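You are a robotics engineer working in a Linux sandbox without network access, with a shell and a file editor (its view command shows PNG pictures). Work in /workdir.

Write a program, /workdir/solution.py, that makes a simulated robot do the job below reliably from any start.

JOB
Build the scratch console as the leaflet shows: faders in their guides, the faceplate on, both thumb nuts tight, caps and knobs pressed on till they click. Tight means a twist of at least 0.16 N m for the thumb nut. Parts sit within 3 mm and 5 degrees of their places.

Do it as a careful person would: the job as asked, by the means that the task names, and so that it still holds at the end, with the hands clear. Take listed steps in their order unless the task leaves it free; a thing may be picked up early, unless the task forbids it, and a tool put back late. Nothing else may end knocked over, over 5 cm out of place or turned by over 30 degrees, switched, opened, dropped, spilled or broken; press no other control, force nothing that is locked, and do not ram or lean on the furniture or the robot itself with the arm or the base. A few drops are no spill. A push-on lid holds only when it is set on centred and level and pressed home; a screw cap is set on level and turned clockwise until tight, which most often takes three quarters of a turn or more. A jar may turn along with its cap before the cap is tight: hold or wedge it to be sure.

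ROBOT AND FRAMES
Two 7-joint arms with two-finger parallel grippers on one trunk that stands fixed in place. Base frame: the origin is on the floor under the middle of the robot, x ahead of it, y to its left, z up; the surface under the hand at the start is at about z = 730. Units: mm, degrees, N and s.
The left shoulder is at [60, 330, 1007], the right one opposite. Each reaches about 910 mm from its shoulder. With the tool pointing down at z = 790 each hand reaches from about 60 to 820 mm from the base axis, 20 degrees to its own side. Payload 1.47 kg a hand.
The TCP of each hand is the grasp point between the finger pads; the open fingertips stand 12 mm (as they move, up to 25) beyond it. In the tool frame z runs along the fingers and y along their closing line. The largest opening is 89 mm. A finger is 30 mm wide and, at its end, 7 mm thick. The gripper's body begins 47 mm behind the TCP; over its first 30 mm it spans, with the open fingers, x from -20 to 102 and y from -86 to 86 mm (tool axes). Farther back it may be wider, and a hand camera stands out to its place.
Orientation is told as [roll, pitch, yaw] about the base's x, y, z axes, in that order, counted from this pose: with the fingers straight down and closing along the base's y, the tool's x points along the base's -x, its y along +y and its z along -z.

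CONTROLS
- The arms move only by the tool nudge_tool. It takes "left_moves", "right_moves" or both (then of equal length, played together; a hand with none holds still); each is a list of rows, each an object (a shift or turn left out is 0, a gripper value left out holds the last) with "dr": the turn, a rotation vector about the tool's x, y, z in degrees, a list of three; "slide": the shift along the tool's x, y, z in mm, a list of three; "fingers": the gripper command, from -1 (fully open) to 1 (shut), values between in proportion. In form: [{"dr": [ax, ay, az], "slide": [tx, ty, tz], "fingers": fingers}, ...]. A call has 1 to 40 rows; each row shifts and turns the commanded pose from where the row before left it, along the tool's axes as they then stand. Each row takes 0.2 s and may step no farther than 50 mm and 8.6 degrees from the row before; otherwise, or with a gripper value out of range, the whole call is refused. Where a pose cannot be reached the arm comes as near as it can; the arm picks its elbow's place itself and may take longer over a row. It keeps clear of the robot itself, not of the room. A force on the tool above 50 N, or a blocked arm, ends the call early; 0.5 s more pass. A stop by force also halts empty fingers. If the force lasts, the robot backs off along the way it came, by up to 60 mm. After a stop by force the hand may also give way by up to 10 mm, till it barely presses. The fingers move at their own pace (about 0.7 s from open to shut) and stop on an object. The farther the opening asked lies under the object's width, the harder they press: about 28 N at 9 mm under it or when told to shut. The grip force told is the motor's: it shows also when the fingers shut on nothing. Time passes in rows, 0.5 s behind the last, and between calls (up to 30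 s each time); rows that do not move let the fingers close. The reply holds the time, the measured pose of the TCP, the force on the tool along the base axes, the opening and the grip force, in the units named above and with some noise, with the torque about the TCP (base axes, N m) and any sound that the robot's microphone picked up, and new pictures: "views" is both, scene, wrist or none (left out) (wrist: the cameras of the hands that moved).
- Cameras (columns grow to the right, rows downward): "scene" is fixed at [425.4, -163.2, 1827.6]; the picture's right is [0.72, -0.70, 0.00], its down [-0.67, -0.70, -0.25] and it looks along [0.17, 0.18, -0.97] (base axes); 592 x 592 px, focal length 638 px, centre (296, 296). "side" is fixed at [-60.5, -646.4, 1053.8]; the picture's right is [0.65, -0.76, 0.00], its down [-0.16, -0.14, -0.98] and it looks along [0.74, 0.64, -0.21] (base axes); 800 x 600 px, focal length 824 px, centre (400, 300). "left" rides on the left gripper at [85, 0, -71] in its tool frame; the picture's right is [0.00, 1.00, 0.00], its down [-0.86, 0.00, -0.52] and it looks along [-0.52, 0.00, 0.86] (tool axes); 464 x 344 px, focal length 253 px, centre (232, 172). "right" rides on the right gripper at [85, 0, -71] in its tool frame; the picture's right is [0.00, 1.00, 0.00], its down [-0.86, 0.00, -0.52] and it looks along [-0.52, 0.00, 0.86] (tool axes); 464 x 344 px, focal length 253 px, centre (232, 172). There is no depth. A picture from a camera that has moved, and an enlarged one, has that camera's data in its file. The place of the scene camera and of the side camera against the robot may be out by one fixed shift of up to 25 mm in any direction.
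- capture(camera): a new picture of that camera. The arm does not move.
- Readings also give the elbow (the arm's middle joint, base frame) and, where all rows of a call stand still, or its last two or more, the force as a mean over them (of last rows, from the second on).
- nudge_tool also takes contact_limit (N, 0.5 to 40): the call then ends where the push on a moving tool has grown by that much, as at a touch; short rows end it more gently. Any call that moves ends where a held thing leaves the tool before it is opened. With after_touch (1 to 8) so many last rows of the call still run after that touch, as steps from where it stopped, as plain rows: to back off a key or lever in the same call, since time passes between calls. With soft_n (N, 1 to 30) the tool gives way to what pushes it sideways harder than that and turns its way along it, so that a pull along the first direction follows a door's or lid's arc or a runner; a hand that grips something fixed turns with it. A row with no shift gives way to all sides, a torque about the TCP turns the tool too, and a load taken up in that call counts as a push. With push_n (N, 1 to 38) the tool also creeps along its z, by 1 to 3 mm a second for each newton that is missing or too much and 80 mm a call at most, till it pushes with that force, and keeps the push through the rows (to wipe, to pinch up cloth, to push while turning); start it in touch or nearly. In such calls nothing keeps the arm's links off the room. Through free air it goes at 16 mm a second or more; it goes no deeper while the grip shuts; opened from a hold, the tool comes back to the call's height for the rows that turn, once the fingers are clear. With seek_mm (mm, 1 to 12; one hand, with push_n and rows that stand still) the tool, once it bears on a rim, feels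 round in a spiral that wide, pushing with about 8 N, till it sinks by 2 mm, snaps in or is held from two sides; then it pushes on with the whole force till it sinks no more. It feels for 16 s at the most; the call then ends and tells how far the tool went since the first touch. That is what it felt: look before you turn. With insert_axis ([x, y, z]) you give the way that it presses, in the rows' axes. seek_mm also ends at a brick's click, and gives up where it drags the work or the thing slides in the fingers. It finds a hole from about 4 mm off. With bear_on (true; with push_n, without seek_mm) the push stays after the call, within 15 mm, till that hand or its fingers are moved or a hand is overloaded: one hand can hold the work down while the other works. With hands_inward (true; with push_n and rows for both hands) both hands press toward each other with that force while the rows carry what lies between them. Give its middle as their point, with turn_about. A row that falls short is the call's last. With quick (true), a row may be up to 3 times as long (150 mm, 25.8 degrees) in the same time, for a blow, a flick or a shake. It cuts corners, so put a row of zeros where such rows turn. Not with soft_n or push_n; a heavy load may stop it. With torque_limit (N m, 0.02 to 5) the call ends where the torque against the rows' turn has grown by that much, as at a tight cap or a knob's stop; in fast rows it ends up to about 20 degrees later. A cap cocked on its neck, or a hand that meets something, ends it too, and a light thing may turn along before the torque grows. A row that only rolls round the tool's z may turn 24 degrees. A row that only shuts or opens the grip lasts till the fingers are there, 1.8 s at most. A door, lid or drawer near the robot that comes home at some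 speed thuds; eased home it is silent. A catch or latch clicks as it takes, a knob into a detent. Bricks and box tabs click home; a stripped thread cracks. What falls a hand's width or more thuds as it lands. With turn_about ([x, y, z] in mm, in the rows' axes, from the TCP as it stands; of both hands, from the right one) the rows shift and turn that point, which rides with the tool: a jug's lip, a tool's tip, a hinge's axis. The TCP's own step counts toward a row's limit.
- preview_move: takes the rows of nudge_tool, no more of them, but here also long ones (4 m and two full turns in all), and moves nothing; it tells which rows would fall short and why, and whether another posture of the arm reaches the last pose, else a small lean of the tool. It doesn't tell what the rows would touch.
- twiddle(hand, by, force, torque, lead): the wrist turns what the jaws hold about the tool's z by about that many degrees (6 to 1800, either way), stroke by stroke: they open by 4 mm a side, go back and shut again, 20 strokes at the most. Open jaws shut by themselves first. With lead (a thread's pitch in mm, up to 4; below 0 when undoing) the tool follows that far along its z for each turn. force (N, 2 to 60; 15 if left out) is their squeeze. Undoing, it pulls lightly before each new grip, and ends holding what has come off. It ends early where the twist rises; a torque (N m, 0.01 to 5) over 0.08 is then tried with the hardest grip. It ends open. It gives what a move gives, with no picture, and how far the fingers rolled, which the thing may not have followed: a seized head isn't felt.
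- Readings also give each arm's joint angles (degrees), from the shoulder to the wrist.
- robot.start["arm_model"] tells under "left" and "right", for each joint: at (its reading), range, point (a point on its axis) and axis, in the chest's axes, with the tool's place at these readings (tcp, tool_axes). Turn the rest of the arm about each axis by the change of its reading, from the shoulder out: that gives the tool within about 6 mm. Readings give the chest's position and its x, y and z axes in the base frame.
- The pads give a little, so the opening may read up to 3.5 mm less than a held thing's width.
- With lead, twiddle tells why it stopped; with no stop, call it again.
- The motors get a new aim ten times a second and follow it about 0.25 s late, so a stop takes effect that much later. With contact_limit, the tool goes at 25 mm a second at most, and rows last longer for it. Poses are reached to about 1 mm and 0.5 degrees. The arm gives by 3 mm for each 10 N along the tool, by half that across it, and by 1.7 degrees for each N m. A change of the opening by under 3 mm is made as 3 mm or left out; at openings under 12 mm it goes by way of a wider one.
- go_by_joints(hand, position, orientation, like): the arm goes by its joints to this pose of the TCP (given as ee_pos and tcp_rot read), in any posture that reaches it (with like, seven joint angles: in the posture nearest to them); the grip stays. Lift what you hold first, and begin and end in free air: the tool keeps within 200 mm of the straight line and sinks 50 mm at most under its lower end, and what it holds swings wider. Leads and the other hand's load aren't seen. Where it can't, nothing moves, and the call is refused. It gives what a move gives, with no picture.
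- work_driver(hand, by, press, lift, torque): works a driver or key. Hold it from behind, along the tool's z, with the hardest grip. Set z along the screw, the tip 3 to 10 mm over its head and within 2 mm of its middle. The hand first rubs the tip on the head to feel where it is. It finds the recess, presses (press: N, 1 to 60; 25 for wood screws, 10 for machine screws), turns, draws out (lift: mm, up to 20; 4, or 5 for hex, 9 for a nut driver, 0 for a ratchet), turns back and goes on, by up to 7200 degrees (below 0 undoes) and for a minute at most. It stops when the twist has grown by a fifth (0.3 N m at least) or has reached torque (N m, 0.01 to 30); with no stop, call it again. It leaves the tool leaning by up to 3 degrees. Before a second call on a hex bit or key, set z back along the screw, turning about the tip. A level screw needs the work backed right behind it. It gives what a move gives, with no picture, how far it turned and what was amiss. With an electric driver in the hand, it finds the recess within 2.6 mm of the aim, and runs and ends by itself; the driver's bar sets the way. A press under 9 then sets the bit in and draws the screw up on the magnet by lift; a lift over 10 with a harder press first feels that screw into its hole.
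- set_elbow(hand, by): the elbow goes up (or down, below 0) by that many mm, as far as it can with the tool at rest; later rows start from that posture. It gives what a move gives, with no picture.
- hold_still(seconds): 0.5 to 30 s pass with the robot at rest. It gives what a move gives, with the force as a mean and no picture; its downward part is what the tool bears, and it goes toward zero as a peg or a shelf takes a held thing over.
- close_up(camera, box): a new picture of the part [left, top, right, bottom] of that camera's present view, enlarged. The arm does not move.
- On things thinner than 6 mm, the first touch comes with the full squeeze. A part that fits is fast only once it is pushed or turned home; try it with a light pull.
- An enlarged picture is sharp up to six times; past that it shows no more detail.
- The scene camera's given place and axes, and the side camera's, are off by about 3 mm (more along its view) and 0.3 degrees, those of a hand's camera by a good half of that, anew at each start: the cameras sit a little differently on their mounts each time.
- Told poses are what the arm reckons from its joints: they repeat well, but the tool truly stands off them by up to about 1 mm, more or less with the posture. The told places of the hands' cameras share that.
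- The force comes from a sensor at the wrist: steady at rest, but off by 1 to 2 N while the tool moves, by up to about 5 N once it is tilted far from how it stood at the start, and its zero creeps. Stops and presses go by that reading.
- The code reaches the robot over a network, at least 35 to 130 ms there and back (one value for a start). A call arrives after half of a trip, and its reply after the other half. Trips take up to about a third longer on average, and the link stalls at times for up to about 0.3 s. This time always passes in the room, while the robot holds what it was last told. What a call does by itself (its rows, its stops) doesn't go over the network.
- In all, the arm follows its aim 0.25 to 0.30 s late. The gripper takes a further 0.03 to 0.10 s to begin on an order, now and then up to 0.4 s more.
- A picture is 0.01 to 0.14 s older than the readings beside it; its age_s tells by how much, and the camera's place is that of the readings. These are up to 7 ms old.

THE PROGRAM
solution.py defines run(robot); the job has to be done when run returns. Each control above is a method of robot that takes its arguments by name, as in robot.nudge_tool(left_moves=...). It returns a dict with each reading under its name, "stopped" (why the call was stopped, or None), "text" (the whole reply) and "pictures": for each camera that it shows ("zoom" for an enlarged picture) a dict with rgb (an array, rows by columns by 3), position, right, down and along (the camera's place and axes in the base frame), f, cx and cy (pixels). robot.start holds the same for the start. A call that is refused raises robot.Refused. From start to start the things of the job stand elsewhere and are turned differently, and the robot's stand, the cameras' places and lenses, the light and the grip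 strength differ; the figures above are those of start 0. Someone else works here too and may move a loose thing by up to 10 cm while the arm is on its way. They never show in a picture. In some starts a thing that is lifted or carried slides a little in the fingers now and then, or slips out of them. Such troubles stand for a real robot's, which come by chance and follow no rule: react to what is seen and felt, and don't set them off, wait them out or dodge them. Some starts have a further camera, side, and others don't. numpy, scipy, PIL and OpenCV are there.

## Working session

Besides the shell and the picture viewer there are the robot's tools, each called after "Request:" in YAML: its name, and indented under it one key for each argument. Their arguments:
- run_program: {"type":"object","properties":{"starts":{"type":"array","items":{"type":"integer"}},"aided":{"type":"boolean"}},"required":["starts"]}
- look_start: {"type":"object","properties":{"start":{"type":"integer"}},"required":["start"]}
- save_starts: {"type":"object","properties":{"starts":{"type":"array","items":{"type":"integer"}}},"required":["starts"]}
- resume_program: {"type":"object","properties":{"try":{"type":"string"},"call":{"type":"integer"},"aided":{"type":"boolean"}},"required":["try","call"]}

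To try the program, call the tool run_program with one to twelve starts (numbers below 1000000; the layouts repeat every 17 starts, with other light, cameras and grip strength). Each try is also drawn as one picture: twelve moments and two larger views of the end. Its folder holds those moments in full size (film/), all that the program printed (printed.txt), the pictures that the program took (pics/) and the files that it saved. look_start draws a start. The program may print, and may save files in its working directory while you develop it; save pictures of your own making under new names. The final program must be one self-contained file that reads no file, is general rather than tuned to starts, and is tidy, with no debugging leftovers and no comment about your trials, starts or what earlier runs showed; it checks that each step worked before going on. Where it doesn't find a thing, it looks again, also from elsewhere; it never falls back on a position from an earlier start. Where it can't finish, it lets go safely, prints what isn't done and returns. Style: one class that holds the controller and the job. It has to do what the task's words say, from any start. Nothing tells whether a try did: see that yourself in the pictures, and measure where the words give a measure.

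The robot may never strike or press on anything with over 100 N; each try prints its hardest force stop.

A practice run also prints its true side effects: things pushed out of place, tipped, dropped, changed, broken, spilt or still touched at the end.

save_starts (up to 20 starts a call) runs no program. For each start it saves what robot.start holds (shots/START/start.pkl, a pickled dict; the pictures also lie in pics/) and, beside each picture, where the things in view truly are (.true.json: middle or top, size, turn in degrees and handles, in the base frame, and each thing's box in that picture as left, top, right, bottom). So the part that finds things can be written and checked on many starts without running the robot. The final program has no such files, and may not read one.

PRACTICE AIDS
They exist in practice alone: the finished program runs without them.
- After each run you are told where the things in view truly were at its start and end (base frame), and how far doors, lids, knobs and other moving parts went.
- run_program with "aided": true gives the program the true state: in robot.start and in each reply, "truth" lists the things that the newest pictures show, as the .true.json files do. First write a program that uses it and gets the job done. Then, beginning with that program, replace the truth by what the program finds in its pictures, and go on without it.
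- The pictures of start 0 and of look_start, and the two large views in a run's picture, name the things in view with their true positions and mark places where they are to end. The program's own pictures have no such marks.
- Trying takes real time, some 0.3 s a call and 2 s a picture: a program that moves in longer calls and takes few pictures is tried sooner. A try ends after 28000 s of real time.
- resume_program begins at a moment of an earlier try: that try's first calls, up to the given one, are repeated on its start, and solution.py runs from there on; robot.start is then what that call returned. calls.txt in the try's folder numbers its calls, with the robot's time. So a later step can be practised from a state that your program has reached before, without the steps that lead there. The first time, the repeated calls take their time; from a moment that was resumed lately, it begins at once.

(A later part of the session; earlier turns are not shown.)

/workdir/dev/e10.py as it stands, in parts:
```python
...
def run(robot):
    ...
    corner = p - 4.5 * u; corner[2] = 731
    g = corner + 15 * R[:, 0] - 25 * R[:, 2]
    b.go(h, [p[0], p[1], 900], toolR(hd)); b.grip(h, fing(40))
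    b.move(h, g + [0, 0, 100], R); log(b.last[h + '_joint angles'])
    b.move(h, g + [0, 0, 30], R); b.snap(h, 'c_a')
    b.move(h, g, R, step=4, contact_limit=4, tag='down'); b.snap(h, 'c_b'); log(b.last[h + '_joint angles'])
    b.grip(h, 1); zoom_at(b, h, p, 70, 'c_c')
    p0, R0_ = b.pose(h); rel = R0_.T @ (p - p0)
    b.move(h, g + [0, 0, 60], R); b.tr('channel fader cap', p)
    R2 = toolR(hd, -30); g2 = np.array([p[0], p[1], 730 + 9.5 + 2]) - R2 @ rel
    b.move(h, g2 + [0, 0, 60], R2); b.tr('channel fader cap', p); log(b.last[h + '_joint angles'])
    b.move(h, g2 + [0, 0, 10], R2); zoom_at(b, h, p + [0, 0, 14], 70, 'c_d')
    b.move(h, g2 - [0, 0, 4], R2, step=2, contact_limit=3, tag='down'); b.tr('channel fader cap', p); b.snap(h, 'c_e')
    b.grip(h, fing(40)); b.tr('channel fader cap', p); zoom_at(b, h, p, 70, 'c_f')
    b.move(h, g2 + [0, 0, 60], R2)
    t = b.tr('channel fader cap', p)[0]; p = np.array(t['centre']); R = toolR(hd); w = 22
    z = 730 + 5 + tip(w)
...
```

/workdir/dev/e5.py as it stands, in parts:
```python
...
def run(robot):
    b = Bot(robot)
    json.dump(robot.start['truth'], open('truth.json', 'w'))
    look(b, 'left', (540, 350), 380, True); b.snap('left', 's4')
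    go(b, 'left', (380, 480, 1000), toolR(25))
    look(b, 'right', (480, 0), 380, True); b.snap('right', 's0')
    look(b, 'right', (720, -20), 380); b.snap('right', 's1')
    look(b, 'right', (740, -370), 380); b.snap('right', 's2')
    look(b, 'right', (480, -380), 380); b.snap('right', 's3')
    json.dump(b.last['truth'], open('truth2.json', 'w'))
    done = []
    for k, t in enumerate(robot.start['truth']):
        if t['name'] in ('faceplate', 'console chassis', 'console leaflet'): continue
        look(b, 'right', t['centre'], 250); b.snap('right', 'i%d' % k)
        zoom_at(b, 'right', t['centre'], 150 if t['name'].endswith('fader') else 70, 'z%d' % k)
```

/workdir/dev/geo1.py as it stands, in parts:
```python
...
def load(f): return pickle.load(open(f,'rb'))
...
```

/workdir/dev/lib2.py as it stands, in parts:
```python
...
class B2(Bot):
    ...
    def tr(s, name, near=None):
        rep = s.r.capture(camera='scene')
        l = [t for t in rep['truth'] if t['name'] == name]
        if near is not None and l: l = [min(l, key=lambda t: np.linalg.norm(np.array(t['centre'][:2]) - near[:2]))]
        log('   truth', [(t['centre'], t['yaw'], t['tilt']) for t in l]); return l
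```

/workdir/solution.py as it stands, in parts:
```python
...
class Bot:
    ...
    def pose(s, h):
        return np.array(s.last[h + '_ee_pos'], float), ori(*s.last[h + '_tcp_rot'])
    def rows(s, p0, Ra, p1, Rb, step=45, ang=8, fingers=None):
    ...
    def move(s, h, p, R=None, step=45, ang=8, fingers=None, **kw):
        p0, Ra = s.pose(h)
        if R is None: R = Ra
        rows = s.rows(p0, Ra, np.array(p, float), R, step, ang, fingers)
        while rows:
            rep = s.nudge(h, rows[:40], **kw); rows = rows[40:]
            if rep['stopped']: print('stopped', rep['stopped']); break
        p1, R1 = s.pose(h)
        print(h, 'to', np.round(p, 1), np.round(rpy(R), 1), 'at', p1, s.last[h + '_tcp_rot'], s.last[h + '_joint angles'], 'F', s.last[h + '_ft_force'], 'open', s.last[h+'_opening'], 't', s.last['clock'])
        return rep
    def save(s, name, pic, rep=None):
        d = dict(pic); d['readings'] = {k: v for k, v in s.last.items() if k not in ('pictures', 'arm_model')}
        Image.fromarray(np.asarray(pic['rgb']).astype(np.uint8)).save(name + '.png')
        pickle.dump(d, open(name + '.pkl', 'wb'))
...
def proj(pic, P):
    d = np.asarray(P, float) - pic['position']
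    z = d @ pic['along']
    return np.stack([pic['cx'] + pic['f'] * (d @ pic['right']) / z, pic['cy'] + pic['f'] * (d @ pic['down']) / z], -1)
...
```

View /workdir/tmp/m.png

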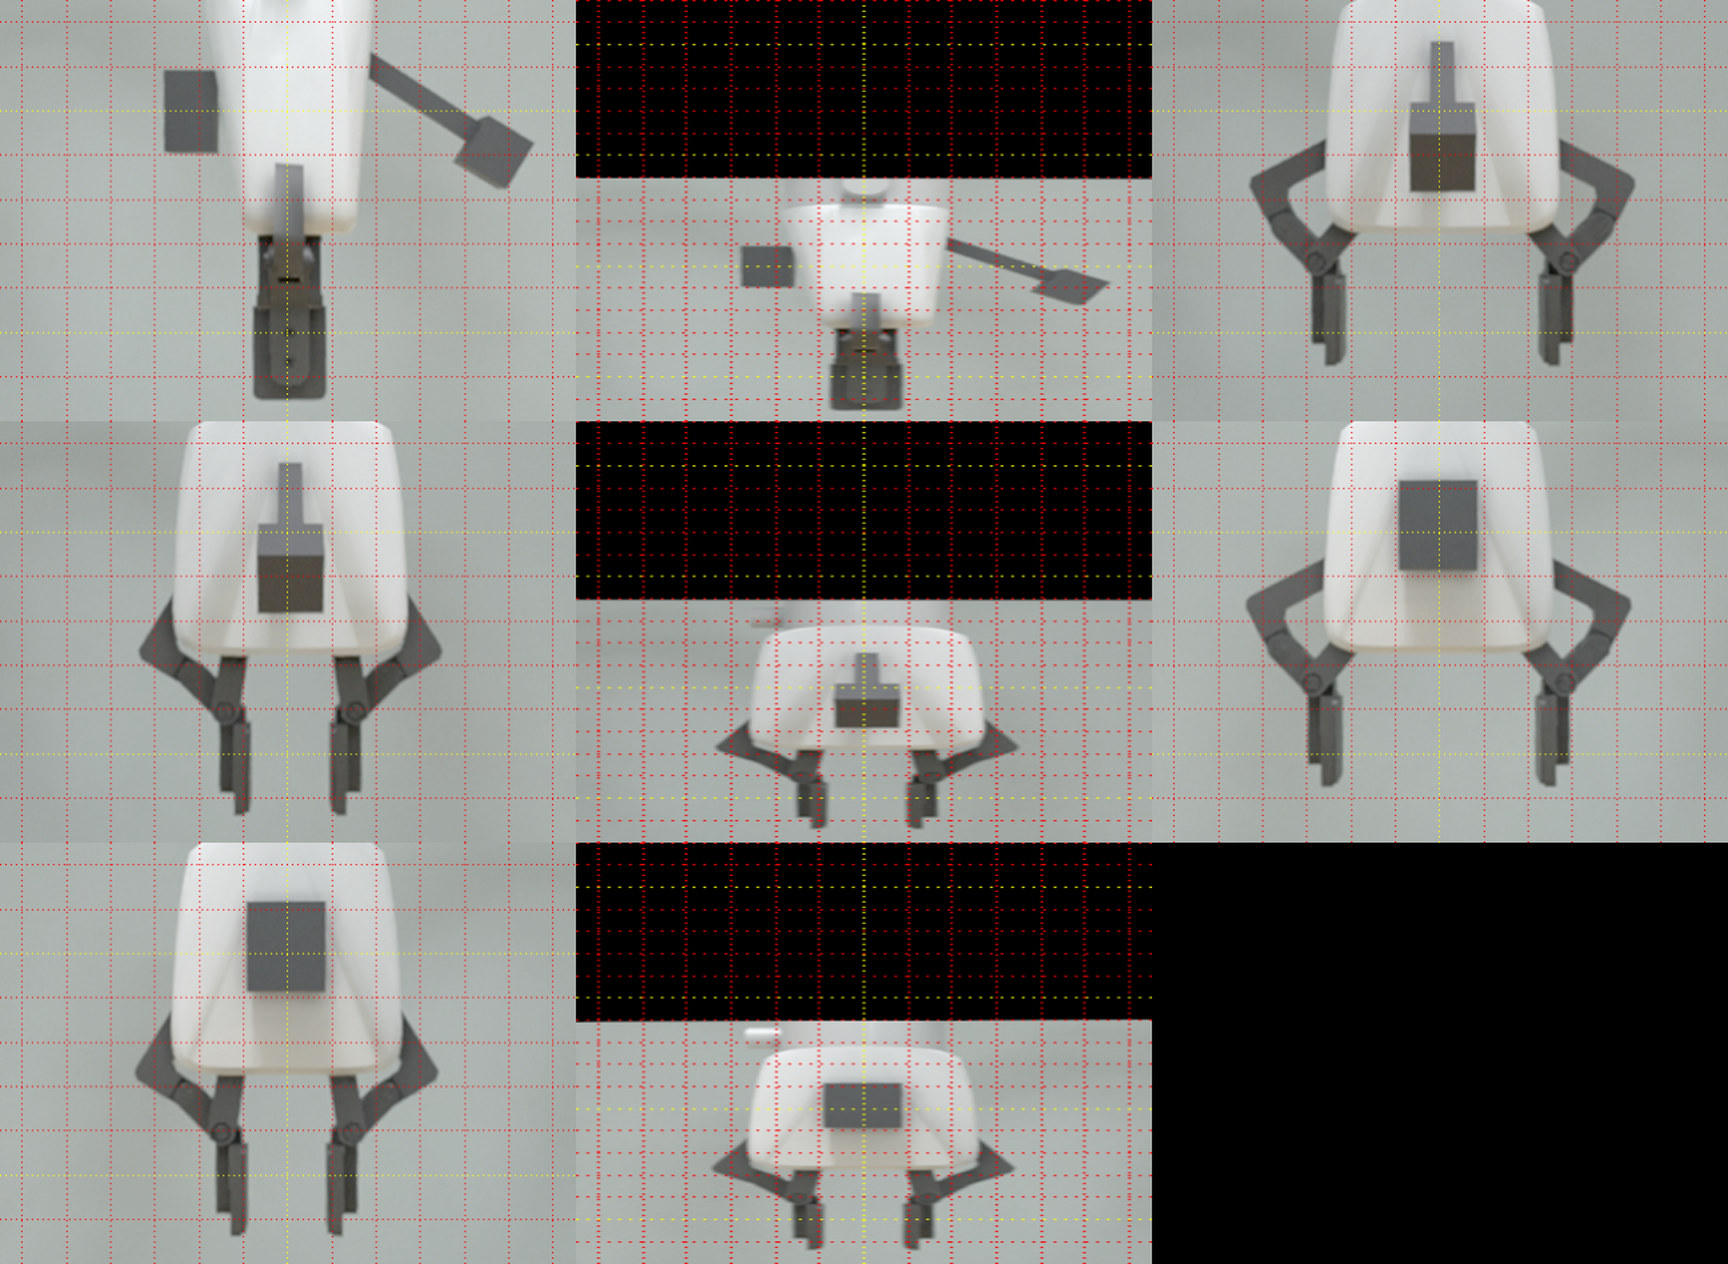

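```bash
cd /workdir
cat > src/a_model.py <<'E'
"""Builds the scratch console: faders, faceplate, thumb nuts, fader caps and knobs.

Units are mm, degrees and N. A pose is a 4 x 4 matrix. A thing's own frame has its origin in the
middle of its underside, z up, and y along the line on which the fingers usually close.
"""
import itertools
from types import SimpleNamespace

import cv2
import numpy as np
from numpy.lib.stride_tricks import sliding_window_view
from scipy.spatial.transform import Rotation

TABLE = 730.0
BOARD, GUIDE, RIM, DECK = 43.0, 55.0, 66.0, 68.0      # heights in the console
LEVER_TOP = SHAFT_TOP = 86.0
STUD_TOP = 77.0
FULL_OPENING = 88.8
GUIDES = [('channel fader', -8, 55, 0), ('channel fader', -8, -55, 0), ('crossfader', -84, 0, 90)]
STUDS = [(105, -80), (-105, 80)]
SHAFTS = [('filter knob', 78, 48), ('master knob', 78, 0), ('filter knob', 78, -48)]


# ---------------------------------------------------------------------------------------- poses

def wrap(angle, period=360):
    return (angle + period / 2) % period - period / 2


def unit(angle):
    return np.array([np.cos(np.radians(angle)), np.sin(np.radians(angle)), 0.0])


def bearing(vector):
    return np.degrees(np.arctan2(vector[1], vector[0]))


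def pose(x=0.0, y=0.0, z=0.0, yaw=0.0):
    T = np.eye(4)
    T[:3, 0], T[:3, 1], T[:3, 3] = unit(yaw), unit(yaw + 90), (x, y, z)
    return T


def turn(x=0.0, y=0.0, z=0.0):
    T = np.eye(4)
    T[:3, :3] = Rotation.from_rotvec([x, y, z], degrees=True).as_matrix()
    return T


def apply(T, points):
    return np.asarray(points, float) @ T[:3, :3].T + T[:3, 3]


def raised(T, by):
    return pose(z=by) @ T


def tool_pose(point, heading, lean=0.0):
    """The tool with its camera toward `heading`; the fingertips swing that way by `lean`."""
    return pose(*point, heading) @ np.diag([1.0, -1, -1, 1]) @ turn(y=lean)


def heading_and_lean(T):
    heading = bearing(T[:3, 1]) + 90
    return heading, np.degrees(np.arctan2(T[:3, 2] @ unit(heading), -T[2, 2]))


def angle_between(A, B):
    return np.degrees(Rotation.from_matrix(A[:3, :3].T @ B[:3, :3]).magnitude())


# --------------------------------------------------------------------------------------- shapes

def piece(role, x, y, half_x, half_y, z0, z1, corner=0.0, bevel=0.0):
    """An upright prism with rounded corners.

    Roles: a 'solid' is seen and is in the way, a 'block' is only in the way, a 'hull' and a
    'hole' are only seen, 'top' and 'bottom' are flat marks that face up or down.
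    """
    return SimpleNamespace(role=role, centre=np.array([x, y, (z0 + z1) / 2]), corner=corner,
                           half=np.array([half_x, half_y, (z1 - z0) / 2]), bevel=bevel)


def disc(role, x, y, radius, z0, z1, bevel=0.0):
    return piece(role, x, y, radius, radius, z0, z1, radius, bevel)


def shifted(pieces, x, y, z, yaw=0):
    """The pieces moved within their frame; `yaw` is 0 or 90 and the pieces lie on their axis."""
    order = [1, 0, 2] if yaw else [0, 1, 2]
    return [SimpleNamespace(**{**vars(p), 'centre': p.centre[order] + (x, y, z),
                               'half': p.half[order]}) for p in pieces]


def fader_shape(length, width, slot):
    return [piece('solid', 0, 0, length, width, 0, 22.5),
            piece('top', 0, 0, slot, 1.7, 22.5, 22.5),
            piece('solid', 0, 0, 3, 1.25, 22.5, 43)]


def chassis_shape():
    pieces = [piece('hull', 0, 0, 125, 100, 0, RIM), piece('hole', 0, 0, 122, 97, BOARD, RIM),
              piece('block', 0, 0, 125, 100, 0, BOARD)]
    for side in (-1, 1):
        pieces += [piece('block', side * 123.5, 0, 1.5, 100, 0, RIM),
                   piece('block', 0, side * 98.5, 125, 1.5, 0, RIM)]
    for kind, x, y, yaw in GUIDES:
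        length, width = SHAPES[kind][0].half[:2] + 3.3
        pieces += shifted([piece('solid', 0, 0, length, width, BOARD, GUIDE)], x, y, 0, yaw)
    for _, x, y in SHAFTS:
        pieces += [piece('solid', x, y, 6.6, 6.6, BOARD, 64),
                   disc('solid', x, y, 3, 64, SHAFT_TOP, 1)]
    for x, y in STUDS:
        pieces += [disc('block', x, y, 6, BOARD, RIM), disc('solid', x, y, 3, RIM, STUD_TOP, 1)]
    return pieces


def plate_shape():
    pieces = [piece('solid', 0, 0, 125, 100, 0, 2), piece('solid', 0, 0, 34, 15, 2, 20, 1.5, 1.5)]
    for kind, x, y, yaw in GUIDES:
        pieces += shifted([piece('hole', 0, 0, 29.3 if yaw else 26.4, 2.75, 0, 2)], x, y, 0, yaw)
    pieces += [disc('hole', x, y, 4.3, 0, 2) for _, x, y in SHAFTS]
    return pieces + [disc('hole', x, y, 3.5, 0, 2) for x, y in STUDS]


def fingertip(opening):
    """How far the fingertips stand beyond the TCP."""
    return np.sqrt(55 ** 2 - (opening / 2 - 9) ** 2) - 29.9


def gripper_shape(opening):
    gap, tip = opening / 2, fingertip(opening)
    pieces = [piece('block', 0, 0, 28, 53, -85, -45), piece('block', 0, 0, 38, 53, -155, -85),
              piece('block', 0, 0, 48, 48, -300, -155), piece('block', -43, 0, 13, 15, -118, -81),
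              piece('block', 93, 0, 18, 13, -98, -65), piece('block', 57, 0, 20, 6, -125, -90)]
    knuckle = 58 + opening / 3
    for side in (-1, 1):
        for inner, outer, half_x, z0, z1 in ((gap, gap + 7, 15, tip - 10, tip),
                                             (gap, gap + 14, 15, tip - 42, tip - 10),
                                             (gap - 8, gap + 30, 14, tip - 56, tip - 42),
                                             (gap - 8, knuckle, 12, tip - 95, tip - 56)):
            pieces.append(piece('block', 0, side * (inner + outer) / 2, half_x,
                                (outer - inner) / 2, z0, z1))
    return pieces


CAP = [piece('solid', 0, 0, 6, 11, 0, 19, 1.7, 1.7), piece('top', 0, 0, 0.8, 9.3, 19, 19),
       piece('bottom', 0, 0, 3.3, 1.55, 0, 0)]
KNOB = [disc('solid', 0, 0, 10.4, 0, 18), disc('solid', 0, 0, 9, 18, 20),
        disc('top', 0, 0, 6.5, 20, 20), disc('bottom', 0, 0, 3.2, 0, 0)]
NUT = [disc('solid', 0, 0, 11.8, 5.5, 17.2), disc('solid', 0, 0, 7, 0, 5.5),
       disc('bottom', 0, 0, 3.2, 0, 0)]
SHAPES = {'channel fader': fader_shape(39, 12, 26), 'crossfader': fader_shape(46, 14, 29),
          'channel cap': CAP, 'crossfader cap': CAP, 'filter knob': KNOB, 'master knob': KNOB,
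          'thumb nut': NUT, 'faceplate': plate_shape()}
SHAPES['chassis'] = chassis_shape()


def solids(pieces):
    return [p for p in pieces if p.role in ('solid', 'block')]


def outline(p, step):
    """Points round a piece's cross-section, and their outward normals."""
    points, normals = [], []
    core = p.half[:2] - p.corner
    for side in range(4):
        normal, along = unit(90 * side)[:2].round(), unit(90 * side + 90)[:2].round()
        reach, span = abs(normal) @ core, abs(along) @ core
        count = int(np.ceil(2 * span / step))
        for t in (np.arange(count) + 0.5) / max(count, 1) * 2 - 1:
            points.append(normal * (reach + p.corner) + along * span * t)
            normals.append(normal)
        count = int(np.ceil(p.corner * np.pi / 2 / step))
        for angle in (np.arange(count) + 0.5) / max(count, 1) * 90:
            normals.append(unit(90 * side + angle)[:2])
            points.append(normal * reach + along * span + normals[-1] * p.corner)
    return np.array(points) + p.centre[:2], np.array(normals)


def skin(pieces, step=6.0):
    """Points that cover the surface of the solid pieces."""
    clouds = []
    for p in solids(pieces):
        axes = [np.linspace(-1, 1, int(np.ceil(2 * h / step)) + 1) for h in p.half]
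        grid = np.stack(np.meshgrid(*axes), -1).reshape(-1, 3)
        grid = grid[abs(grid).max(1) > 0.999] * p.half
        core = np.clip(grid[:, :2], p.corner - p.half[:2], p.half[:2] - p.corner)
        out = grid[:, :2] - core
        grid[:, :2] = core + out * np.minimum(1, p.corner / (np.hypot(*out.T) + 1e-9))[:, None]
        clouds.append(grid + p.centre)
    return np.concatenate(clouds)


def clearance(points, things, limit=40.0):
    """The least distance, up to `limit`, from points to things, each given as (pose, pieces)."""
    least = limit
    for T, pieces in things:
        local = (points - T[:3, 3]) @ T[:3, :3]
        low, high = local.min(0) - limit, local.max(0) + limit
        for p in solids(pieces):
            if np.any(p.centre + p.half < low) or np.any(p.centre - p.half > high):
                continue
            q = abs(local - p.centre) - p.half + (p.corner, p.corner, 0)
            flat = np.hypot(*np.maximum(q[:, :2], 0).T) + np.minimum(q[:, :2].max(1), 0) - p.corner
            gap = np.hypot(np.maximum(flat, 0), np.maximum(q[:, 2], 0))
            least = min(least, (gap + np.minimum(np.maximum(flat, q[:, 2]), 0)).min())
    return least


def resting_poses(kind):
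    """The ways a part can rest on a level surface, with the turn after which each looks alike."""
    main = SHAPES[kind][0]
    if kind in ('faceplate', 'chassis'):
        ways = [(turn(), 360)]
    elif kind.endswith('fader'):
        ways = [(turn(), 180), (turn(x=90), 360)]
    elif main.corner == main.half[0]:
        ways = [(turn(), 0), (turn(x=180), 0), (turn(y=90), 360)]
    else:
        ways = [(turn(), 180), (turn(x=180), 180), (turn(y=90), 360), (turn(x=90), 360)]
    return [(set_on_level(kind, R), period) for R, period in ways]


def set_on_level(kind, R):
    """A part turned by R, moved so that it rests on z = 0 with its middle over the origin."""
    points = apply(R, skin(SHAPES[kind], 3.0 if kind not in ('faceplate', 'chassis') else 50.0))
    return pose(*-apply(R, SHAPES[kind][0].centre)[:2], -points[:, 2].min()) @ R
E
cat > src/b_vision.py <<'E'


# --------------------------------------------------------------------------------------- vision

def make_view(rgb, T, f, cx, cy, screens=()):
    """A picture from a camera at pose T; `screens` are things that may hide what is sought."""
    rgb = np.asarray(rgb, np.float32)
    return SimpleNamespace(rgb=rgb, soft=cv2.GaussianBlur(np.sqrt(rgb + 10), (0, 0), 0.9), T=T,
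                           f=f, centre=np.array([cx, cy]), screens=list(screens))


def project(view, points):
    local = (np.asarray(points, float) - view.T[:3, 3]) @ view.T[:3, :3]
    return view.centre + view.f * local[..., :2] / np.maximum(local[..., 2:], 1.0)


def rays(view, pixels):
    flat = (np.asarray(pixels, float) - view.centre) / view.f
    return np.concatenate([flat, np.ones_like(flat[..., :1])], -1) @ view.T[:3, :3].T


def on_level(view, pixels, z):
    ray = rays(view, pixels)
    return view.T[:3, 3] + ray * (z - view.T[2, 3]) / np.minimum(ray[..., 2:], -1e-3)


def in_picture(view, pixels, margin=3):
    size = np.array(view.rgb.shape[1::-1])
    return np.all((pixels > margin) & (pixels < size - margin), -1)


def sample(image, pixels):
    pixels = (pixels - 0.5).astype(np.float32)
    return cv2.remap(image, pixels[..., 0], pixels[..., 1], cv2.INTER_LINEAR,
                     borderMode=cv2.BORDER_REPLICATE)


def hidden(points, eye, things, swell=0.0):
    """Which points have one of the things between them and the eye."""
    out = np.zeros(len(points), bool)
    for T, pieces in things:
        start = (points - T[:3, 3]) @ T[:3, :3]
        way = (eye - points) @ T[:3, :3] + 1e-9
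        for p in solids(pieces):
            half = p.half - 0.25 - 0.3 * np.array([p.corner, p.corner, p.bevel]) + swell
            a, b = (p.centre - half - start) / way, (p.centre + half - start) / way
            near, far = np.minimum(a, b).max(1), np.maximum(a, b).min(1)
            out |= (near < far) & (far > 0) & (near < 0.8)
    return out


def piece_edges(p, eye, step):
    """Points and directions of the edges that a piece shows to an eye in its frame."""
    flat, normal = outline(p, step)
    z0, z1 = p.centre[2] - p.half[2], p.centre[2] + p.half[2]
    ahead = ((eye[:2] - flat) * normal).sum(1)
    facing = ahead > 0
    along = np.c_[-normal[:, 1], normal[:, 0], 0 * ahead]
    if p.role in ('top', 'bottom', 'hole'):
        shown = np.full(len(flat), eye[2] < z0 if p.role == 'bottom' else eye[2] > z1)
        return np.c_[flat, np.where(facing, z1, z0)][shown], along[shown]
    points, directions = [], []
    for z, up in ((z1, 1), (z0, -1)):
        above = (eye[2] - z) * up
        shown = facing != (above > 0)
        slant = np.hypot(ahead, above)
        inward, down = p.bevel * (1 - abs(above) / slant), p.bevel * (1 - abs(ahead) / slant)
        points.append(np.c_[flat - normal * inward[:, None], z - up * down][shown])
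        directions.append(along[shown])
    count = int((z1 - z0 - 2 * p.bevel) / step)
    heights = z0 + p.bevel + (np.arange(count) + 0.5) * (z1 - z0 - 2 * p.bevel) / max(count, 1)
    for signs in itertools.product((-1, 1), repeat=2):
        core = p.centre[:2] + signs * (p.half[:2] - p.corner)
        sight = (eye[:2] - core) * signs
        if sight[0] * sight[1] < 0:
            spot = core + p.corner * abs(sight[::-1]) * signs / np.hypot(*sight)
            points.append(np.c_[np.tile(spot, (count, 1)), heights])
            directions.append(np.tile([0.0, 0, 1], (count, 1)))
    return np.concatenate(points), np.concatenate(directions)


def edges(pieces, T, view, step):
    """The edges of a thing at pose T that a view should show, in the base frame."""
    eye = view.T[:3, 3]
    found = [piece_edges(p, (eye - T[:3, 3]) @ T[:3, :3], step) for p in pieces
             if p.role != 'block']
    points = apply(T, np.concatenate([f[0] for f in found]))
    directions = np.concatenate([f[1] for f in found]) @ T[:3, :3].T
    shown = ~hidden(points, eye, [(T, pieces)]) & ~hidden(points, eye, view.screens, 1.0)
    return points[shown], directions[shown]


def match(view, points, directions, span):
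    """Seeks each edge point in the picture, up to `span` mm to either side.

    Gives the points in view, how far each lies from the edge that was found, the direction in
    which that is measured, and how plain that edge is (0 to 1).
    """
    pixels = project(view, points)
    tangent = project(view, points + 0.1 * directions) - pixels
    scale = np.maximum((points - view.T[:3, 3]) @ view.T[:3, 2], 1.0) / view.f
    length = np.hypot(*tangent.T)
    keep = in_picture(view, pixels) & (length * scale > 0.03)
    if not keep.any():
        return np.zeros((0, 3)), np.zeros(0), np.zeros((0, 3)), np.zeros(0)
    points, pixels, scale = points[keep], pixels[keep], scale[keep]
    tangent = tangent[keep] / length[keep, None]
    normal = tangent[:, ::-1] * (1, -1)
    reach = max(1.5, span / np.median(scale))
    steps = np.arange(-np.ceil(reach) - 1, np.ceil(reach) + 1.01, 0.5)
    line = pixels[:, None] + steps[:, None] * normal[:, None]
    profile = sum(sample(view.soft, line + k * tangent[:, None]) for k in (-1.5, 0, 1.5)) / 3
    slope = np.linalg.norm(profile[:, 2:] - profile[:, :-2], axis=2)
    peaks = slope[:, 1:-1] * (slope[:, 1:-1] >= slope[:, 2:]) * (slope[:, 1:-1] > slope[:, :-2])
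    best = (np.sqrt(peaks) * np.exp(-(steps[2:-2] / reach) ** 2)).argmax(1)
    rows = np.arange(len(best))
    a, b, c = (slope[rows, best + k] for k in range(3))
    offset = steps[best + 2] + np.clip(0.25 * (a - c) / np.minimum(a - 2 * b + c, -1e-6), -0.5, 0.5)
    found = pixels + offset[:, None] * normal
    across = np.cross(rays(view, found), rays(view, found + tangent))
    across /= np.linalg.norm(across, axis=1, keepdims=True)
    plain = np.clip(peaks[rows, best] / 0.25 - 0.5, 0, 1)
    return points, ((points - view.T[:3, 3]) * across).sum(1), across, plain


def grain(view, T):
    """The size of one pixel at a pose."""
    return np.linalg.norm(T[:3, 3] - view.T[:3, 3]) / view.f


def refine(views, pieces, T, freedom, spans, axes=np.eye(3), mount=None):
    """Fits a thing's pose to the edges in the views.

    `freedom` holds the likely size of its three shifts and three turns, along `axes`. With
    `mount`, the same for the camera's seat on the hand, that is fitted too and the views follow.
    Gives the pose and the change of the seat.
    """
    sigma = np.r_[freedom, np.zeros(6) if mount is None else mount] + 1e-6
    total, seat = np.zeros(12), np.eye(4)
    for span in spans:
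        rows, gaps, weights = [], [], []
        middle = apply(T, pieces[0].centre)
        for view in views:
            size = grain(view, T)
            points, gap, across, plain = match(view, *edges(pieces, T, view, 4 * size), span)
            eye, camera = view.T[:3, 3], view.T[:3, :3]
            rows.append(np.c_[across @ axes, np.radians(np.cross(points - middle, across)) @ axes,
                              -across @ camera, -np.radians(np.cross(points - eye, across)) @ camera])
            gaps.append(gap)
            weights.append(plain)
        rows, gaps, weights = (np.concatenate(a) for a in (rows, gaps, weights))
        change = np.zeros(12)
        for width in (span, span / 2, span / 3, span / 4, span / 4):
            w = weights / (width ** 2 + (gaps + rows @ change) ** 2) / 10
            change = -np.linalg.solve(rows.T * w @ rows + np.diag(sigma ** -2),
                                      rows.T * w @ gaps + total / sigma ** 2)
        total += change
        T = pose(*middle + axes @ change[:3]) @ turn(*axes @ change[3:6]) @ pose(*-middle) @ T
        if mount is not None:
            move = pose(*change[6:9]) @ turn(*change[9:])
            seat = seat @ move
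            for view in views:
                view.T = view.T @ move
    return T, seat


def support(views, pieces, T):
    """The share of a thing's edges that the views bear out, and the length of its edges in view."""
    good = length = 0.0
    for view in views:
        size = grain(view, T)
        slack = max(0.4, 0.7 * size)
        _, gap, _, plain = match(view, *edges(pieces, T, view, 3 * size), 2 * slack)
        good += 3 * size * (plain * np.exp(-(gap / slack) ** 4)).sum()
        length += 3 * size * len(gap)
    return good / max(length, 1e-6), length


def search(view, pieces, rest, period, centre, radius):
    """The likeliest poses of a thing that rests as `rest` within `radius` of `centre`."""
    size = np.linalg.norm(pieces[0].half[:2]) + pieces[0].half[2]
    cell = max(size / 30, 1.2 * grain(view, pose(*centre)))
    top = apply(pose(*centre) @ rest, skin(pieces[:1], 50))[:, 2].max()
    eye, reach, rim = view.T[:3, 3], int(radius / cell), int((1.4 * size + 25) / cell)
    middle = eye + (apply(pose(*centre) @ rest, pieces[0].centre) - eye) * 1.0
    middle[2] = top
    ticks = np.arange(-reach - rim, reach + rim + 1) * cell
    grid = middle + np.stack(np.meshgrid(ticks, ticks, [0.0], indexing='ij'), -1)[:, :, 0]
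    pixels = project(view, grid)
    blur = 0.5 * cell / grain(view, pose(*middle))
    flat = sample(cv2.GaussianBlur(view.soft, (0, 0), blur), pixels)
    gx, gy = np.gradient(flat, axis=(0, 1))
    answers = []
    for angle in np.radians(np.arange(12) * 15):
        across = np.linalg.norm(gx * np.cos(angle) + gy * np.sin(angle), axis=2)
        along = np.linalg.norm(gy * np.cos(angle) - gx * np.sin(angle), axis=2)
        answer = np.maximum(across - 2 * along, 0)
        answer = cv2.dilate((answer / (answer + 0.3)).astype(np.float32), np.ones((2, 2)))
        answers.append(np.where(in_picture(view, pixels, 0), answer - 0.35, np.float32(0)))
    windows = sliding_window_view(np.array(answers), (2 * reach + 1,) * 2, axis=(1, 2))
    bare = SimpleNamespace(T=view.T, screens=[])
    found = []
    for yaw in np.arange(0, max(period, 1), min(15, np.degrees(2.5 * cell / size))):
        points, directions = edges(pieces, pose(*centre, yaw) @ rest, bare, 2.5 * cell)
        spots = on_level(view, project(view, points), top)
        ahead = on_level(view, project(view, points + 0.1 * directions), top) - spots
        slots = np.round(np.degrees(np.arctan2(ahead[:, 1], ahead[:, 0])) / 15 + 6).astype(int) % 12
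        i, j = np.clip(np.round((spots - middle)[:, :2] / cell).astype(int) + rim, 0, 2 * rim).T
        votes = windows[slots, i, j].sum(0)
        best = np.unravel_index(votes.argmax(), votes.shape)
        shift = (np.array(best) - reach - 0.5) * cell
        found.append((votes[best] * cell, pose(*centre + np.r_[shift, 0], yaw) @ rest))
    return sorted(found, key=lambda f: -f[0]), cell


def recognise(view, kinds, centre, radius):
    """The kind and pose that best explain the edges near a point on a level surface."""
    best = None
    for kind in kinds:
        pieces = SHAPES[kind]
        for rest, period in resting_poses(kind):
            guesses, cell = search(view, pieces, rest, period, centre, radius)
            tried = []
            for _, T in guesses[:12]:
                if len(tried) == 2 or any(angle_between(T, other) < 40 for other in tried):
                    continue
                tried.append(T)
                T, _ = refine([view], pieces, T, (30, 30, 0, 0, 0, 20 if period else 0),
                              cell * np.array([3, 2, 1.2, 0.7, 0.5]))
                share, length = support([view], pieces, T)
                if best is None or (share - 0.5) * length > best.merit:
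                    best = SimpleNamespace(kind=kind, T=T, share=share, merit=(share - 0.5) * length)
    return best
E
cat > dev/vt.py <<'E'
import sys, pickle, json, time, glob
sys.path.insert(0,'dev')
exec(open('src/a_model.py').read()+open('src/b_vision.py').read())
from PIL import Image
np.set_printoptions(suppress=True,linewidth=170,precision=2)
R0=np.diag([-1.,1,-1])
def loadv(f,h='right'):
    p=pickle.load(open(f,'rb')); T=np.eye(4); T[:3,:3]=np.stack([p['right'],p['down'],p['along']],1); T[:3,3]=p['position']
    rd=p['readings']; G=np.eye(4); G[:3,:3]=Rotation.from_euler('xyz',rd[h+'_tcp_rot'],degrees=True).as_matrix()@R0; G[:3,3]=rd[h+'_ee_pos']
    v=make_view(p['rgb'],T,p['f'],p['cx'],p['cy'],[(G,gripper_shape(rd[h+'_opening']))]); v.tool=G; v.readings=rd; return v
def drawv(v,things,sc=1):
    im=cv2.resize(v.rgb.astype(np.uint8),None,fx=sc,fy=sc,interpolation=cv2.INTER_CUBIC)
    for T,pieces in things:
        P,_=edges(pieces,T,v,3*grain(v,T)/sc)
        for a,b in project(v,P)*sc:
            if 0<=a<im.shape[1] and 0<=b<im.shape[0]: im[int(b),int(a)]=(255,0,255)
    return im
def sheet(ims,cols,out='tmp/m.png'):
    ims=list(ims)
    while len(ims)%cols: ims.append(ims[0]*0)
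    Image.fromarray(np.vstack([np.hstack(ims[i:i+cols]) for i in range(0,len(ims),cols)])).save(out)
KIND={'channel fader cap':'channel cap','console chassis':'chassis'}
E
cat > dev/t1.py <<'E'
from vt import *
ims=[]
for s in sys.argv[1:]:
    D='runs/006_start%s/'%s; tr=json.load(open(D+'truth.json'))
    for k,t in enumerate(tr):
        kind=KIND.get(t['name'],t['name']); c=np.r_[t['centre'][:2],730.]
        if kind=='chassis': v=loadv(D+'s0.pkl'); r=50
        elif kind=='faceplate': v=loadv(D+'s4.pkl','left'); r=50
        elif kind not in SHAPES: continue
        else: v=loadv(D+'z%d.pkl'%k); r=12
        t0=time.time(); b=recognise(v,[kind],c+np.random.uniform(-r,r,3)*[.6,.6,0],r)
        m=apply(b.T,SHAPES[kind][0].centre)
        print(s,kind,(m-c)[:2],'up %.1f yaw %.1f'%(b.T[2,2],wrap(bearing(b.T[:3,1])-t['yaw'],180)),'share %.2f merit %.0f'%(b.share,b.merit),'%.2fs'%(time.time()-t0))
        ims.append(drawv(v,[(b.T,SHAPES[kind])]))
sheet(ims[:16],4)
E
python3 dev/t1.py 1 5
```

```text
1 channel fader [ 2.85 -1.67] up 0.0 yaw -72.1 share 0.72 merit 55 0.22s
1 channel fader [ 2.58 -1.87] up 0.0 yaw -55.7 share 0.70 merit 51 0.22s
1 crossfader [ 1.22 -3.6 ] up 0.0 yaw 82.1 share 0.41 merit -24 0.25s
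1 faceplate [-1.91 -1.96] up 1.0 yaw 0.3 share 0.86 merit 416 0.26s
1 channel cap [ 2.17 -1.13] up 0.0 yaw 0.2 share 0.99 merit 38 0.49s
1 channel cap [ 2.4 -0.6] up 0.0 yaw 0.4 share 0.99 merit 39 0.51s
1 crossfader cap [ 2.5 -0.4] up 0.0 yaw -0.1 share 0.97 merit 36 0.49s
1 thumb nut [ 2.71 -1.67] up 1.0 yaw -82.0 share 0.64 merit 11 0.34s
1 thumb nut [ 2.62 -1.62] up 1.0 yaw -28.0 share 0.64 merit 10 0.55s
1 filter knob [ 2.63 -1.28] up 1.0 yaw -61.0 share 0.84 merit 56 0.45s
1 master knob [ 3.05 -0.65] up 1.0 yaw -35.0 share 0.85 merit 57 0.38s
1 filter knob [ 2.79 -0.19] up 1.0 yaw 49.0 share 0.84 merit 56 0.39sTraceback (most recent call last):
  File "/workdir/dev/t1.py", line 11, in <module>
    t0=time.time(); b=recognise(v,[kind],c+np.random.uniform(-r,r,3)*[.6,.6,0],r)
                      ~~~~~~~~~^^^^^^^^^^^^^^^^^^^^^^^^^^^^^^^^^^^^^^^^^^^^^^^^^^
  File "<string>", line 450, in recognise
  File "<string>", line 411, in search
  File "<string>", line 192, in skin
ValueError: need at least one array to concatenate
```

```bash
cd /workdir && python3 - <<'E'
s=open('src/b_vision.py').read()
s=s.replace("""    top = apply(pose(*centre) @ rest, skin(pieces[:1], 50))[:, 2].max()
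    eye, reach, rim = view.T[:3, 3], int(radius / cell), int((1.4 * size + 25) / cell)
    middle = eye + (apply(pose(*centre) @ rest, pieces[0].centre) - eye) * 1.0
    middle[2] = top
""","""    reach, rim = int(radius / cell), int((1.4 * size + 25) / cell)
    middle = centre + apply(rest, pieces[0].centre) + (0, 0, abs(rest[2, :3]) @ pieces[0].half)
    top = middle[2]
""")
open('src/b_vision.py','w').write(s)
E
cat > dev/t2.py <<'E'
from vt import *
D='runs/006_start1/'; tr=json.load(open(D+'truth.json')); ims=[]
for k in (0,2):
    t=tr[k]; v=loadv(D+'z%d.pkl'%k); c=np.r_[t['centre'][:2],730.]; pieces=SHAPES[t['name']]
    for rest,period in resting_poses(t['name']):
        g,cell=search(v,pieces,rest,period,c,12); print(cell,[(round(a),round(bearing(T[:3,0]))) for a,T in g[:4]],t['yaw'])
        T=g[0][1]; ims.append(drawv(v,[(T,pieces)]))
        T,_=refine([v],pieces,T,(30,30,0,0,0,20),cell*np.array([3,2,1.2,.7,.5])); print(support([v],pieces,T)); ims.append(drawv(v,[(T,pieces)]))
sheet(ims,4)
E
python3 dev/t2.py
```

```text
1.7351470508735443 [(84, 91), (74, 95), (71, 86), (49, 100)] 1.0
(np.float64(0.44944137977554943), np.float64(338.3042439745055))
1.7351470508735443 [(41, 91), (41, -88), (37, 95), (37, -93)] 1.0
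(np.float64(0.7227022480912109), np.float64(247.80361907349155))
1.9777753706895076 [(86, 115), (72, 119), (67, 110), (49, 124)] 25.0
(np.float64(0.3596335554130838), np.float64(385.4349808310173))
1.9777753706895076 [(41, -64), (38, 115), (33, -69), (29, 119)] 25.0
(np.float64(0.4146685804079074), np.float64(274.17838283031386))
```

View /workdir/tmp/m.png

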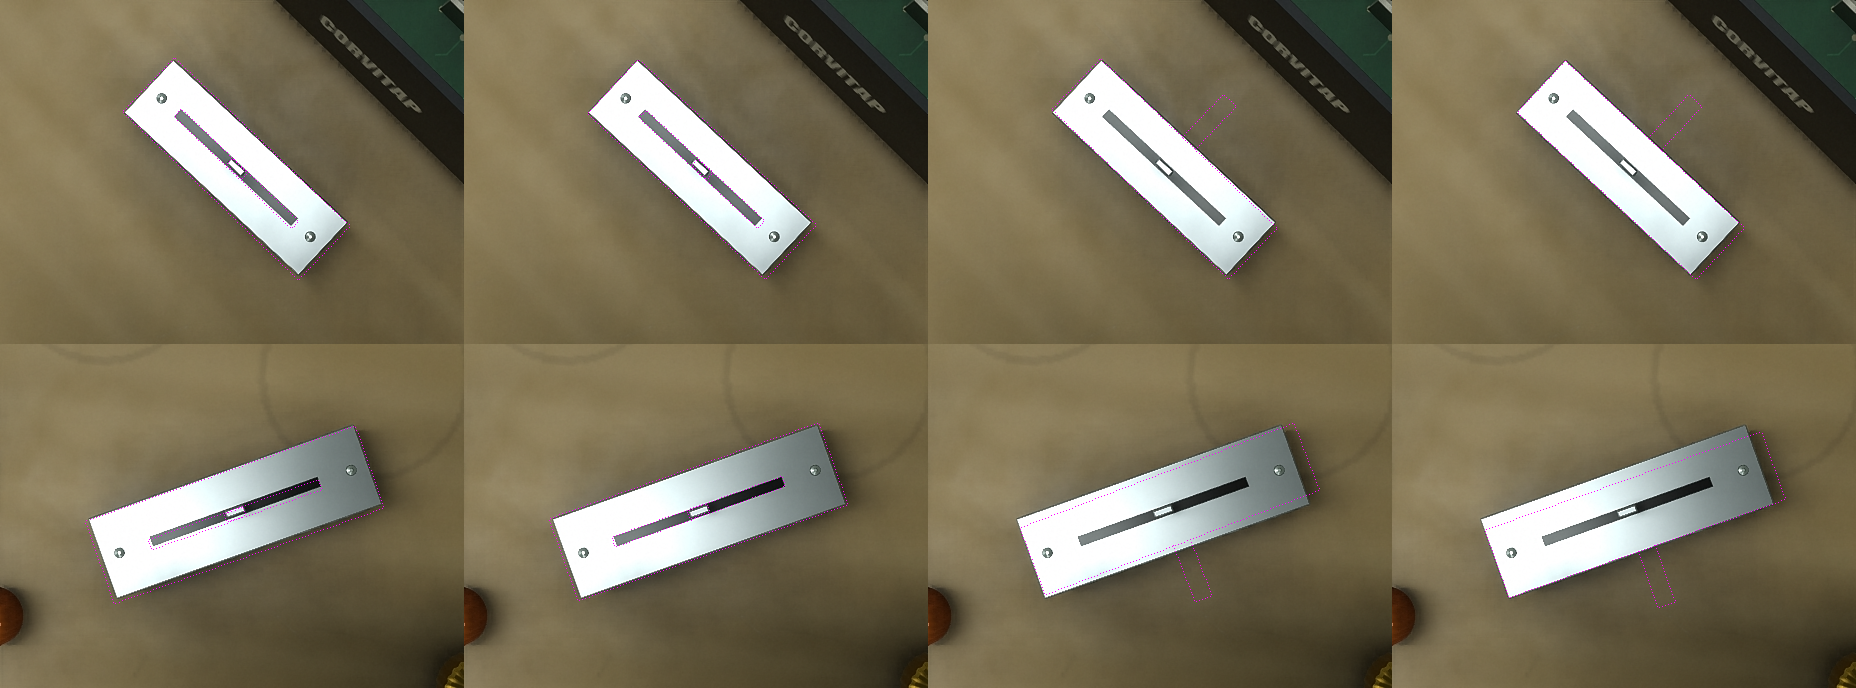

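```bash
cd /workdir && cat > dev/t3.py <<'E'
from vt import *
D='runs/005_start9/'
sets=[('chassis',['v%d_%d'%(k,i) for k in range(8) for i in range(6)]+['v%d'%k for k in range(8)],pose(580,-49.5,730,0)),
('faceplate',['f%d_%d'%(i,j) for i in range(4) for j in range(5)],pose(389,192,730,174)),
('channel fader',['p0_%d'%k for k in range(4)],pose(425,-326,730,224)),('crossfader',['p1_%d'%k for k in range(4)],pose(631,-349,730,134)),
('channel cap',['p2_%d'%k for k in range(4)],pose(456.8,-479.5,730,55+90)@resting_poses('channel cap')[2][0]@turn()),
('thumb nut',['p3_%d'%k for k in range(4)],pose(398,-121,730)),('master knob',['p4_%d'%k for k in range(4)],pose(617,-476,730))]
sets[4]=(sets[4][0],sets[4][1],pose(456.8,-479.5,730,55-90)@resting_poses('channel cap')[2][0])
import copy
objs=[]
for kind,names,T in sets:
    vs=[loadv(D+n+'.pkl') for n in names]; objs.append([kind,vs,T,copy.deepcopy(SHAPES[kind])])
_,seat=refine(objs[0][1],objs[0][3],objs[0][2],(5,5,.01,0,0,2),(4,3,2,1.5,1,.7),mount=(2,2,2,.3,.3,.3))
print(seat)
for o in objs[1:]:
    for v in o[1]: v.T=v.T@seat
for it,span in enumerate((2,1.5,1,.8,.6,.5,.5,.5)):
    cols={}; R=[]
    def col(k): return cols.setdefault(k,len(cols))
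    for k in range(6): col(('m',k))
    for oi,o in enumerate(objs):
        kind,vs,T,ps=o
        o[2],_=T,_=refine(vs,ps,T,(5,5,0,0,0,0 if kind in('thumb nut','master knob') else 2),(span,))
        for v in vs:
            eye=v.T[:3,3]
            for pi,p in enumerate(ps):
                if p.role=='block': continue
                P,Dr=piece_edges(p,(eye-T[:3,3])@T[:3,:3],4*grain(v,T))
                if not len(P): continue
                P=apply(T,P); Dr=Dr@T[:3,:3].T; sh=~hidden(P,eye,[(T,ps)])&~hidden(P,eye,v.screens,1)
                if not sh.any(): continue
                P,gap,ac,pl=match(v,P[sh],Dr[sh],span)
                if not len(P): continue
                L=(P-T[:3,3])@T[:3,:3]-p.centre; a=ac@T[:3,:3]; e={}
                if p.corner==p.half[0]: e['r']=(a[:,:2]*L[:,:2]).sum(1)/p.half[0]
                else:
                    e['hx']=a[:,0]*np.sign(L[:,0])*(abs(L[:,0])>p.half[0]-p.corner-.01); e['hy']=a[:,1]*np.sign(L[:,1])*(abs(L[:,1])>p.half[1]-p.corner-.01)
                if p.half[2]>0: e['z1']=a[:,2]*(L[:,2]>0); e['z0']=a[:,2]*(L[:,2]<0)
                else: e['z']=a[:,2]
                if abs(p.centre[:2]).max()>1: e['x']=a[:,0]; e['y']=a[:,1]
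                d={col((oi,pi,k)):x for k,x in e.items()}
                for k,x in enumerate(np.c_[-ac@v.T[:3,:3],-np.radians(np.cross(P-eye,ac))@v.T[:3,:3]].T): d[k]=x
                d[col((oi,'x'))]=ac[:,0]; d[col((oi,'y'))]=ac[:,1]; d[col((oi,'t'))]=np.radians(np.cross(P-T[:3,3],ac))[:,2]
                R.append((d,gap,pl))
    n=sum(len(r[1]) for r in R); A=np.zeros((n,len(cols))); i=0
    for d,g,p in R:
        for k,x in d.items(): A[i:i+len(g),k]=x
        i+=len(g)
    g=np.concatenate([r[1] for r in R]); pl=np.concatenate([r[2] for r in R]); x=np.zeros(len(cols))
    pri=np.ones(len(cols))*4.
    for k,c in cols.items():
        if len(k)==3:
            p=objs[k[0]][3][k[1]]
            if k[2]=='z0' and p.centre[2]-p.half[2]<0.01 and objs[k[0]][0]!='channel cap': pri[c]=1e8
            if k[2] in 'xy' and k[0]<2 and 0: pri[c]=1e8
    for w in (span/2,span/4,span/4,span/4):
        W=pl/(w*w+(g+A@x)**2)/10; x=-np.linalg.solve(A.T*W@A+np.diag(pri),A.T*W@g)
    mv=pose(*x[:3])@turn(*x[3:6]); seat=seat@mv
    for oi,o in enumerate(objs):
        for v in o[1]: v.T=v.T@mv
        o[2]=pose(x[cols[oi,'x']],x[cols[oi,'y']])@o[2]
    for k,c in cols.items():
        if len(k)==3:
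            p=objs[k[0]][3][k[1]]; d=x[c]; p.half=p.half.astype(float)
            if k[2]=='r': p.half[:2]+=d; p.corner=p.half[0]
            if k[2]=='hx': p.half[0]+=d
            if k[2]=='hy': p.half[1]+=d
            if k[2]=='x': p.centre[0]+=d
            if k[2]=='y': p.centre[1]+=d
            if k[2]=='z': p.centre[2]+=d
            if k[2]=='z1': p.centre[2]+=d/2; p.half[2]+=d/2
            if k[2]=='z0': p.centre[2]+=d/2; p.half[2]-=d/2
    print(it,np.median(abs(g+A@x)[pl>.5]),seat[:3,3])
ims=[]
for kind,vs,T,ps in objs:
    print(kind,T[:3,3],bearing(T[:3,0]).round(2),np.round(support(vs,ps,T),2))
    for p in ps:
        if p.role!='block': print('   ',p.role,p.centre[:2],p.half[:2],'z %.2f %.2f'%(p.centre[2]-p.half[2],p.centre[2]+p.half[2]))
    ims+=[drawv(v,[(T,ps)]) for v in (vs[:4] if kind=='chassis' else vs[:2])]
sheet(ims,4)
E
python3 dev/t3.py
```

```text
[[ 1.    0.   -0.   -0.81]
 [-0.    1.   -0.    0.36]
 [ 0.    0.    1.   -0.31]
 [ 0.    0.    0.    1.  ]]
0 0.12170266607114691 [-0.95  0.08 -0.11]
1 0.10428044995461064 [-0.89  0.1  -0.09]
2 0.08970637397495879 [-0.82  0.06 -0.1 ]
3 0.08398319466536293 [-0.82  0.07 -0.07]
4 0.0826232390673057 [-0.81  0.03 -0.04]
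5 0.08013795840262841 [-0.82  0.04 -0.01]
6 0.08001684806022671 [-0.81  0.01 -0.  ]
7 0.07909678035290299 [-0.82  0.03  0.01]
chassis [581.07 -50.52 730.  ] 0.02 [    0.92 40774.02]
    hull [0. 0.] [124.86  99.87] z 0.00 65.84
    hole [0. 0.] [121.83  96.84] z 43.35 66.43
    solid [-7.99 54.93] [42.32 15.4 ] z 43.37 54.03
    solid [ -8.06 -54.8 ] [42.3  15.37] z 43.39 54.22
    solid [-83.89   0.03] [17.32 49.27] z 43.16 54.16
    solid [77.74 47.89] [6.73 6.69] z 43.55 63.88
    solid [77.68 47.93] [2.95 2.95] z 63.72 85.78
    solid [77.81  0.15] [6.71 6.68] z 43.33 63.79
    solid [77.75  0.17] [3. 3.] z 63.72 85.82
    solid [ 77.87 -47.73] [6.77 6.65] z 43.37 63.86
    solid [ 77.81 -47.77] [3.01 3.01] z 63.69 85.75
    solid [104.75 -79.66] [3.04 3.04] z 66.22 76.48
    solid [-104.7    79.83] [3.04 3.04] z 66.01 76.26
faceplate [388.72 192.66 730.  ] 174.22 [   0.55 8188.25]
    solid [0. 0.] [126.19 100.94] z 0.00 0.45
    solid [0. 0.] [34.26 15.07] z 1.09 18.68
    hole [-8.12 55.63] [26.66  2.81] z 0.00 0.63
    hole [ -8.01 -54.35] [26.71  1.72] z 0.00 0.81
    hole [-84.49  -0.05] [ 2.26 29.39] z 0.00 0.09
    hole [78.11 48.76] [4.4 4.4] z 0.00 2.00
    hole [77.96  0.64] [4.27 4.27] z 0.00 2.00
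    hole [ 78.03 -47.66] [4.25 4.25] z 0.00 1.74
    hole [105.21 -79.85] [3.52 3.52] z 0.00 1.63
    hole [-103.77   80.11] [3.59 3.59] z 0.00 1.92
channel fader [ 425.87 -326.67  730.  ] -135.81 [   0.9  1426.47]
    solid [0. 0.] [38.66 11.52] z 0.00 21.80
    top [0. 0.] [25.97  1.76] z 22.13 22.13
    solid [0. 0.] [2.85 1.36] z 22.68 42.44
crossfader [ 631.87 -349.42  730.  ] 133.74 [   0.94 1611.24]
    solid [0. 0.] [45.72 13.86] z -0.00 21.26
    top [0. 0.] [29.   1.7] z 21.86 21.86
    solid [0. 0.] [2.96 1.19] z 22.35 42.54
channel cap [ 448.62 -473.78  736.  ] -8.76 [  0.97 418.78]
    solid [0. 0.] [ 6.32 11.02] z 0.04 19.07
    top [0. 0.] [0.81 9.54] z 19.18 19.18
    bottom [0. 0.] [4.03 1.44] z -0.34 -0.34
thumb nut [ 399.09 -121.2   730.  ] 0.0 [  0.77 422.07]
    solid [0. 0.] [12.22 12.22] z 6.68 16.93
    solid [0. 0.] [7.93 7.93] z -0.00 5.50
    bottom [0. 0.] [3.2 3.2] z 0.00 0.00
master knob [ 617.94 -476.68  730.  ] 0.0 [  0.92 652.2 ]
    solid [0. 0.] [10.44 10.44] z -0.00 17.26
    solid [0. 0.] [8.97 8.97] z 19.58 19.96
    top [0. 0.] [6.64 6.64] z 19.73 19.73
    bottom [0. 0.] [3.2 3.2] z 0.00 0.00
```

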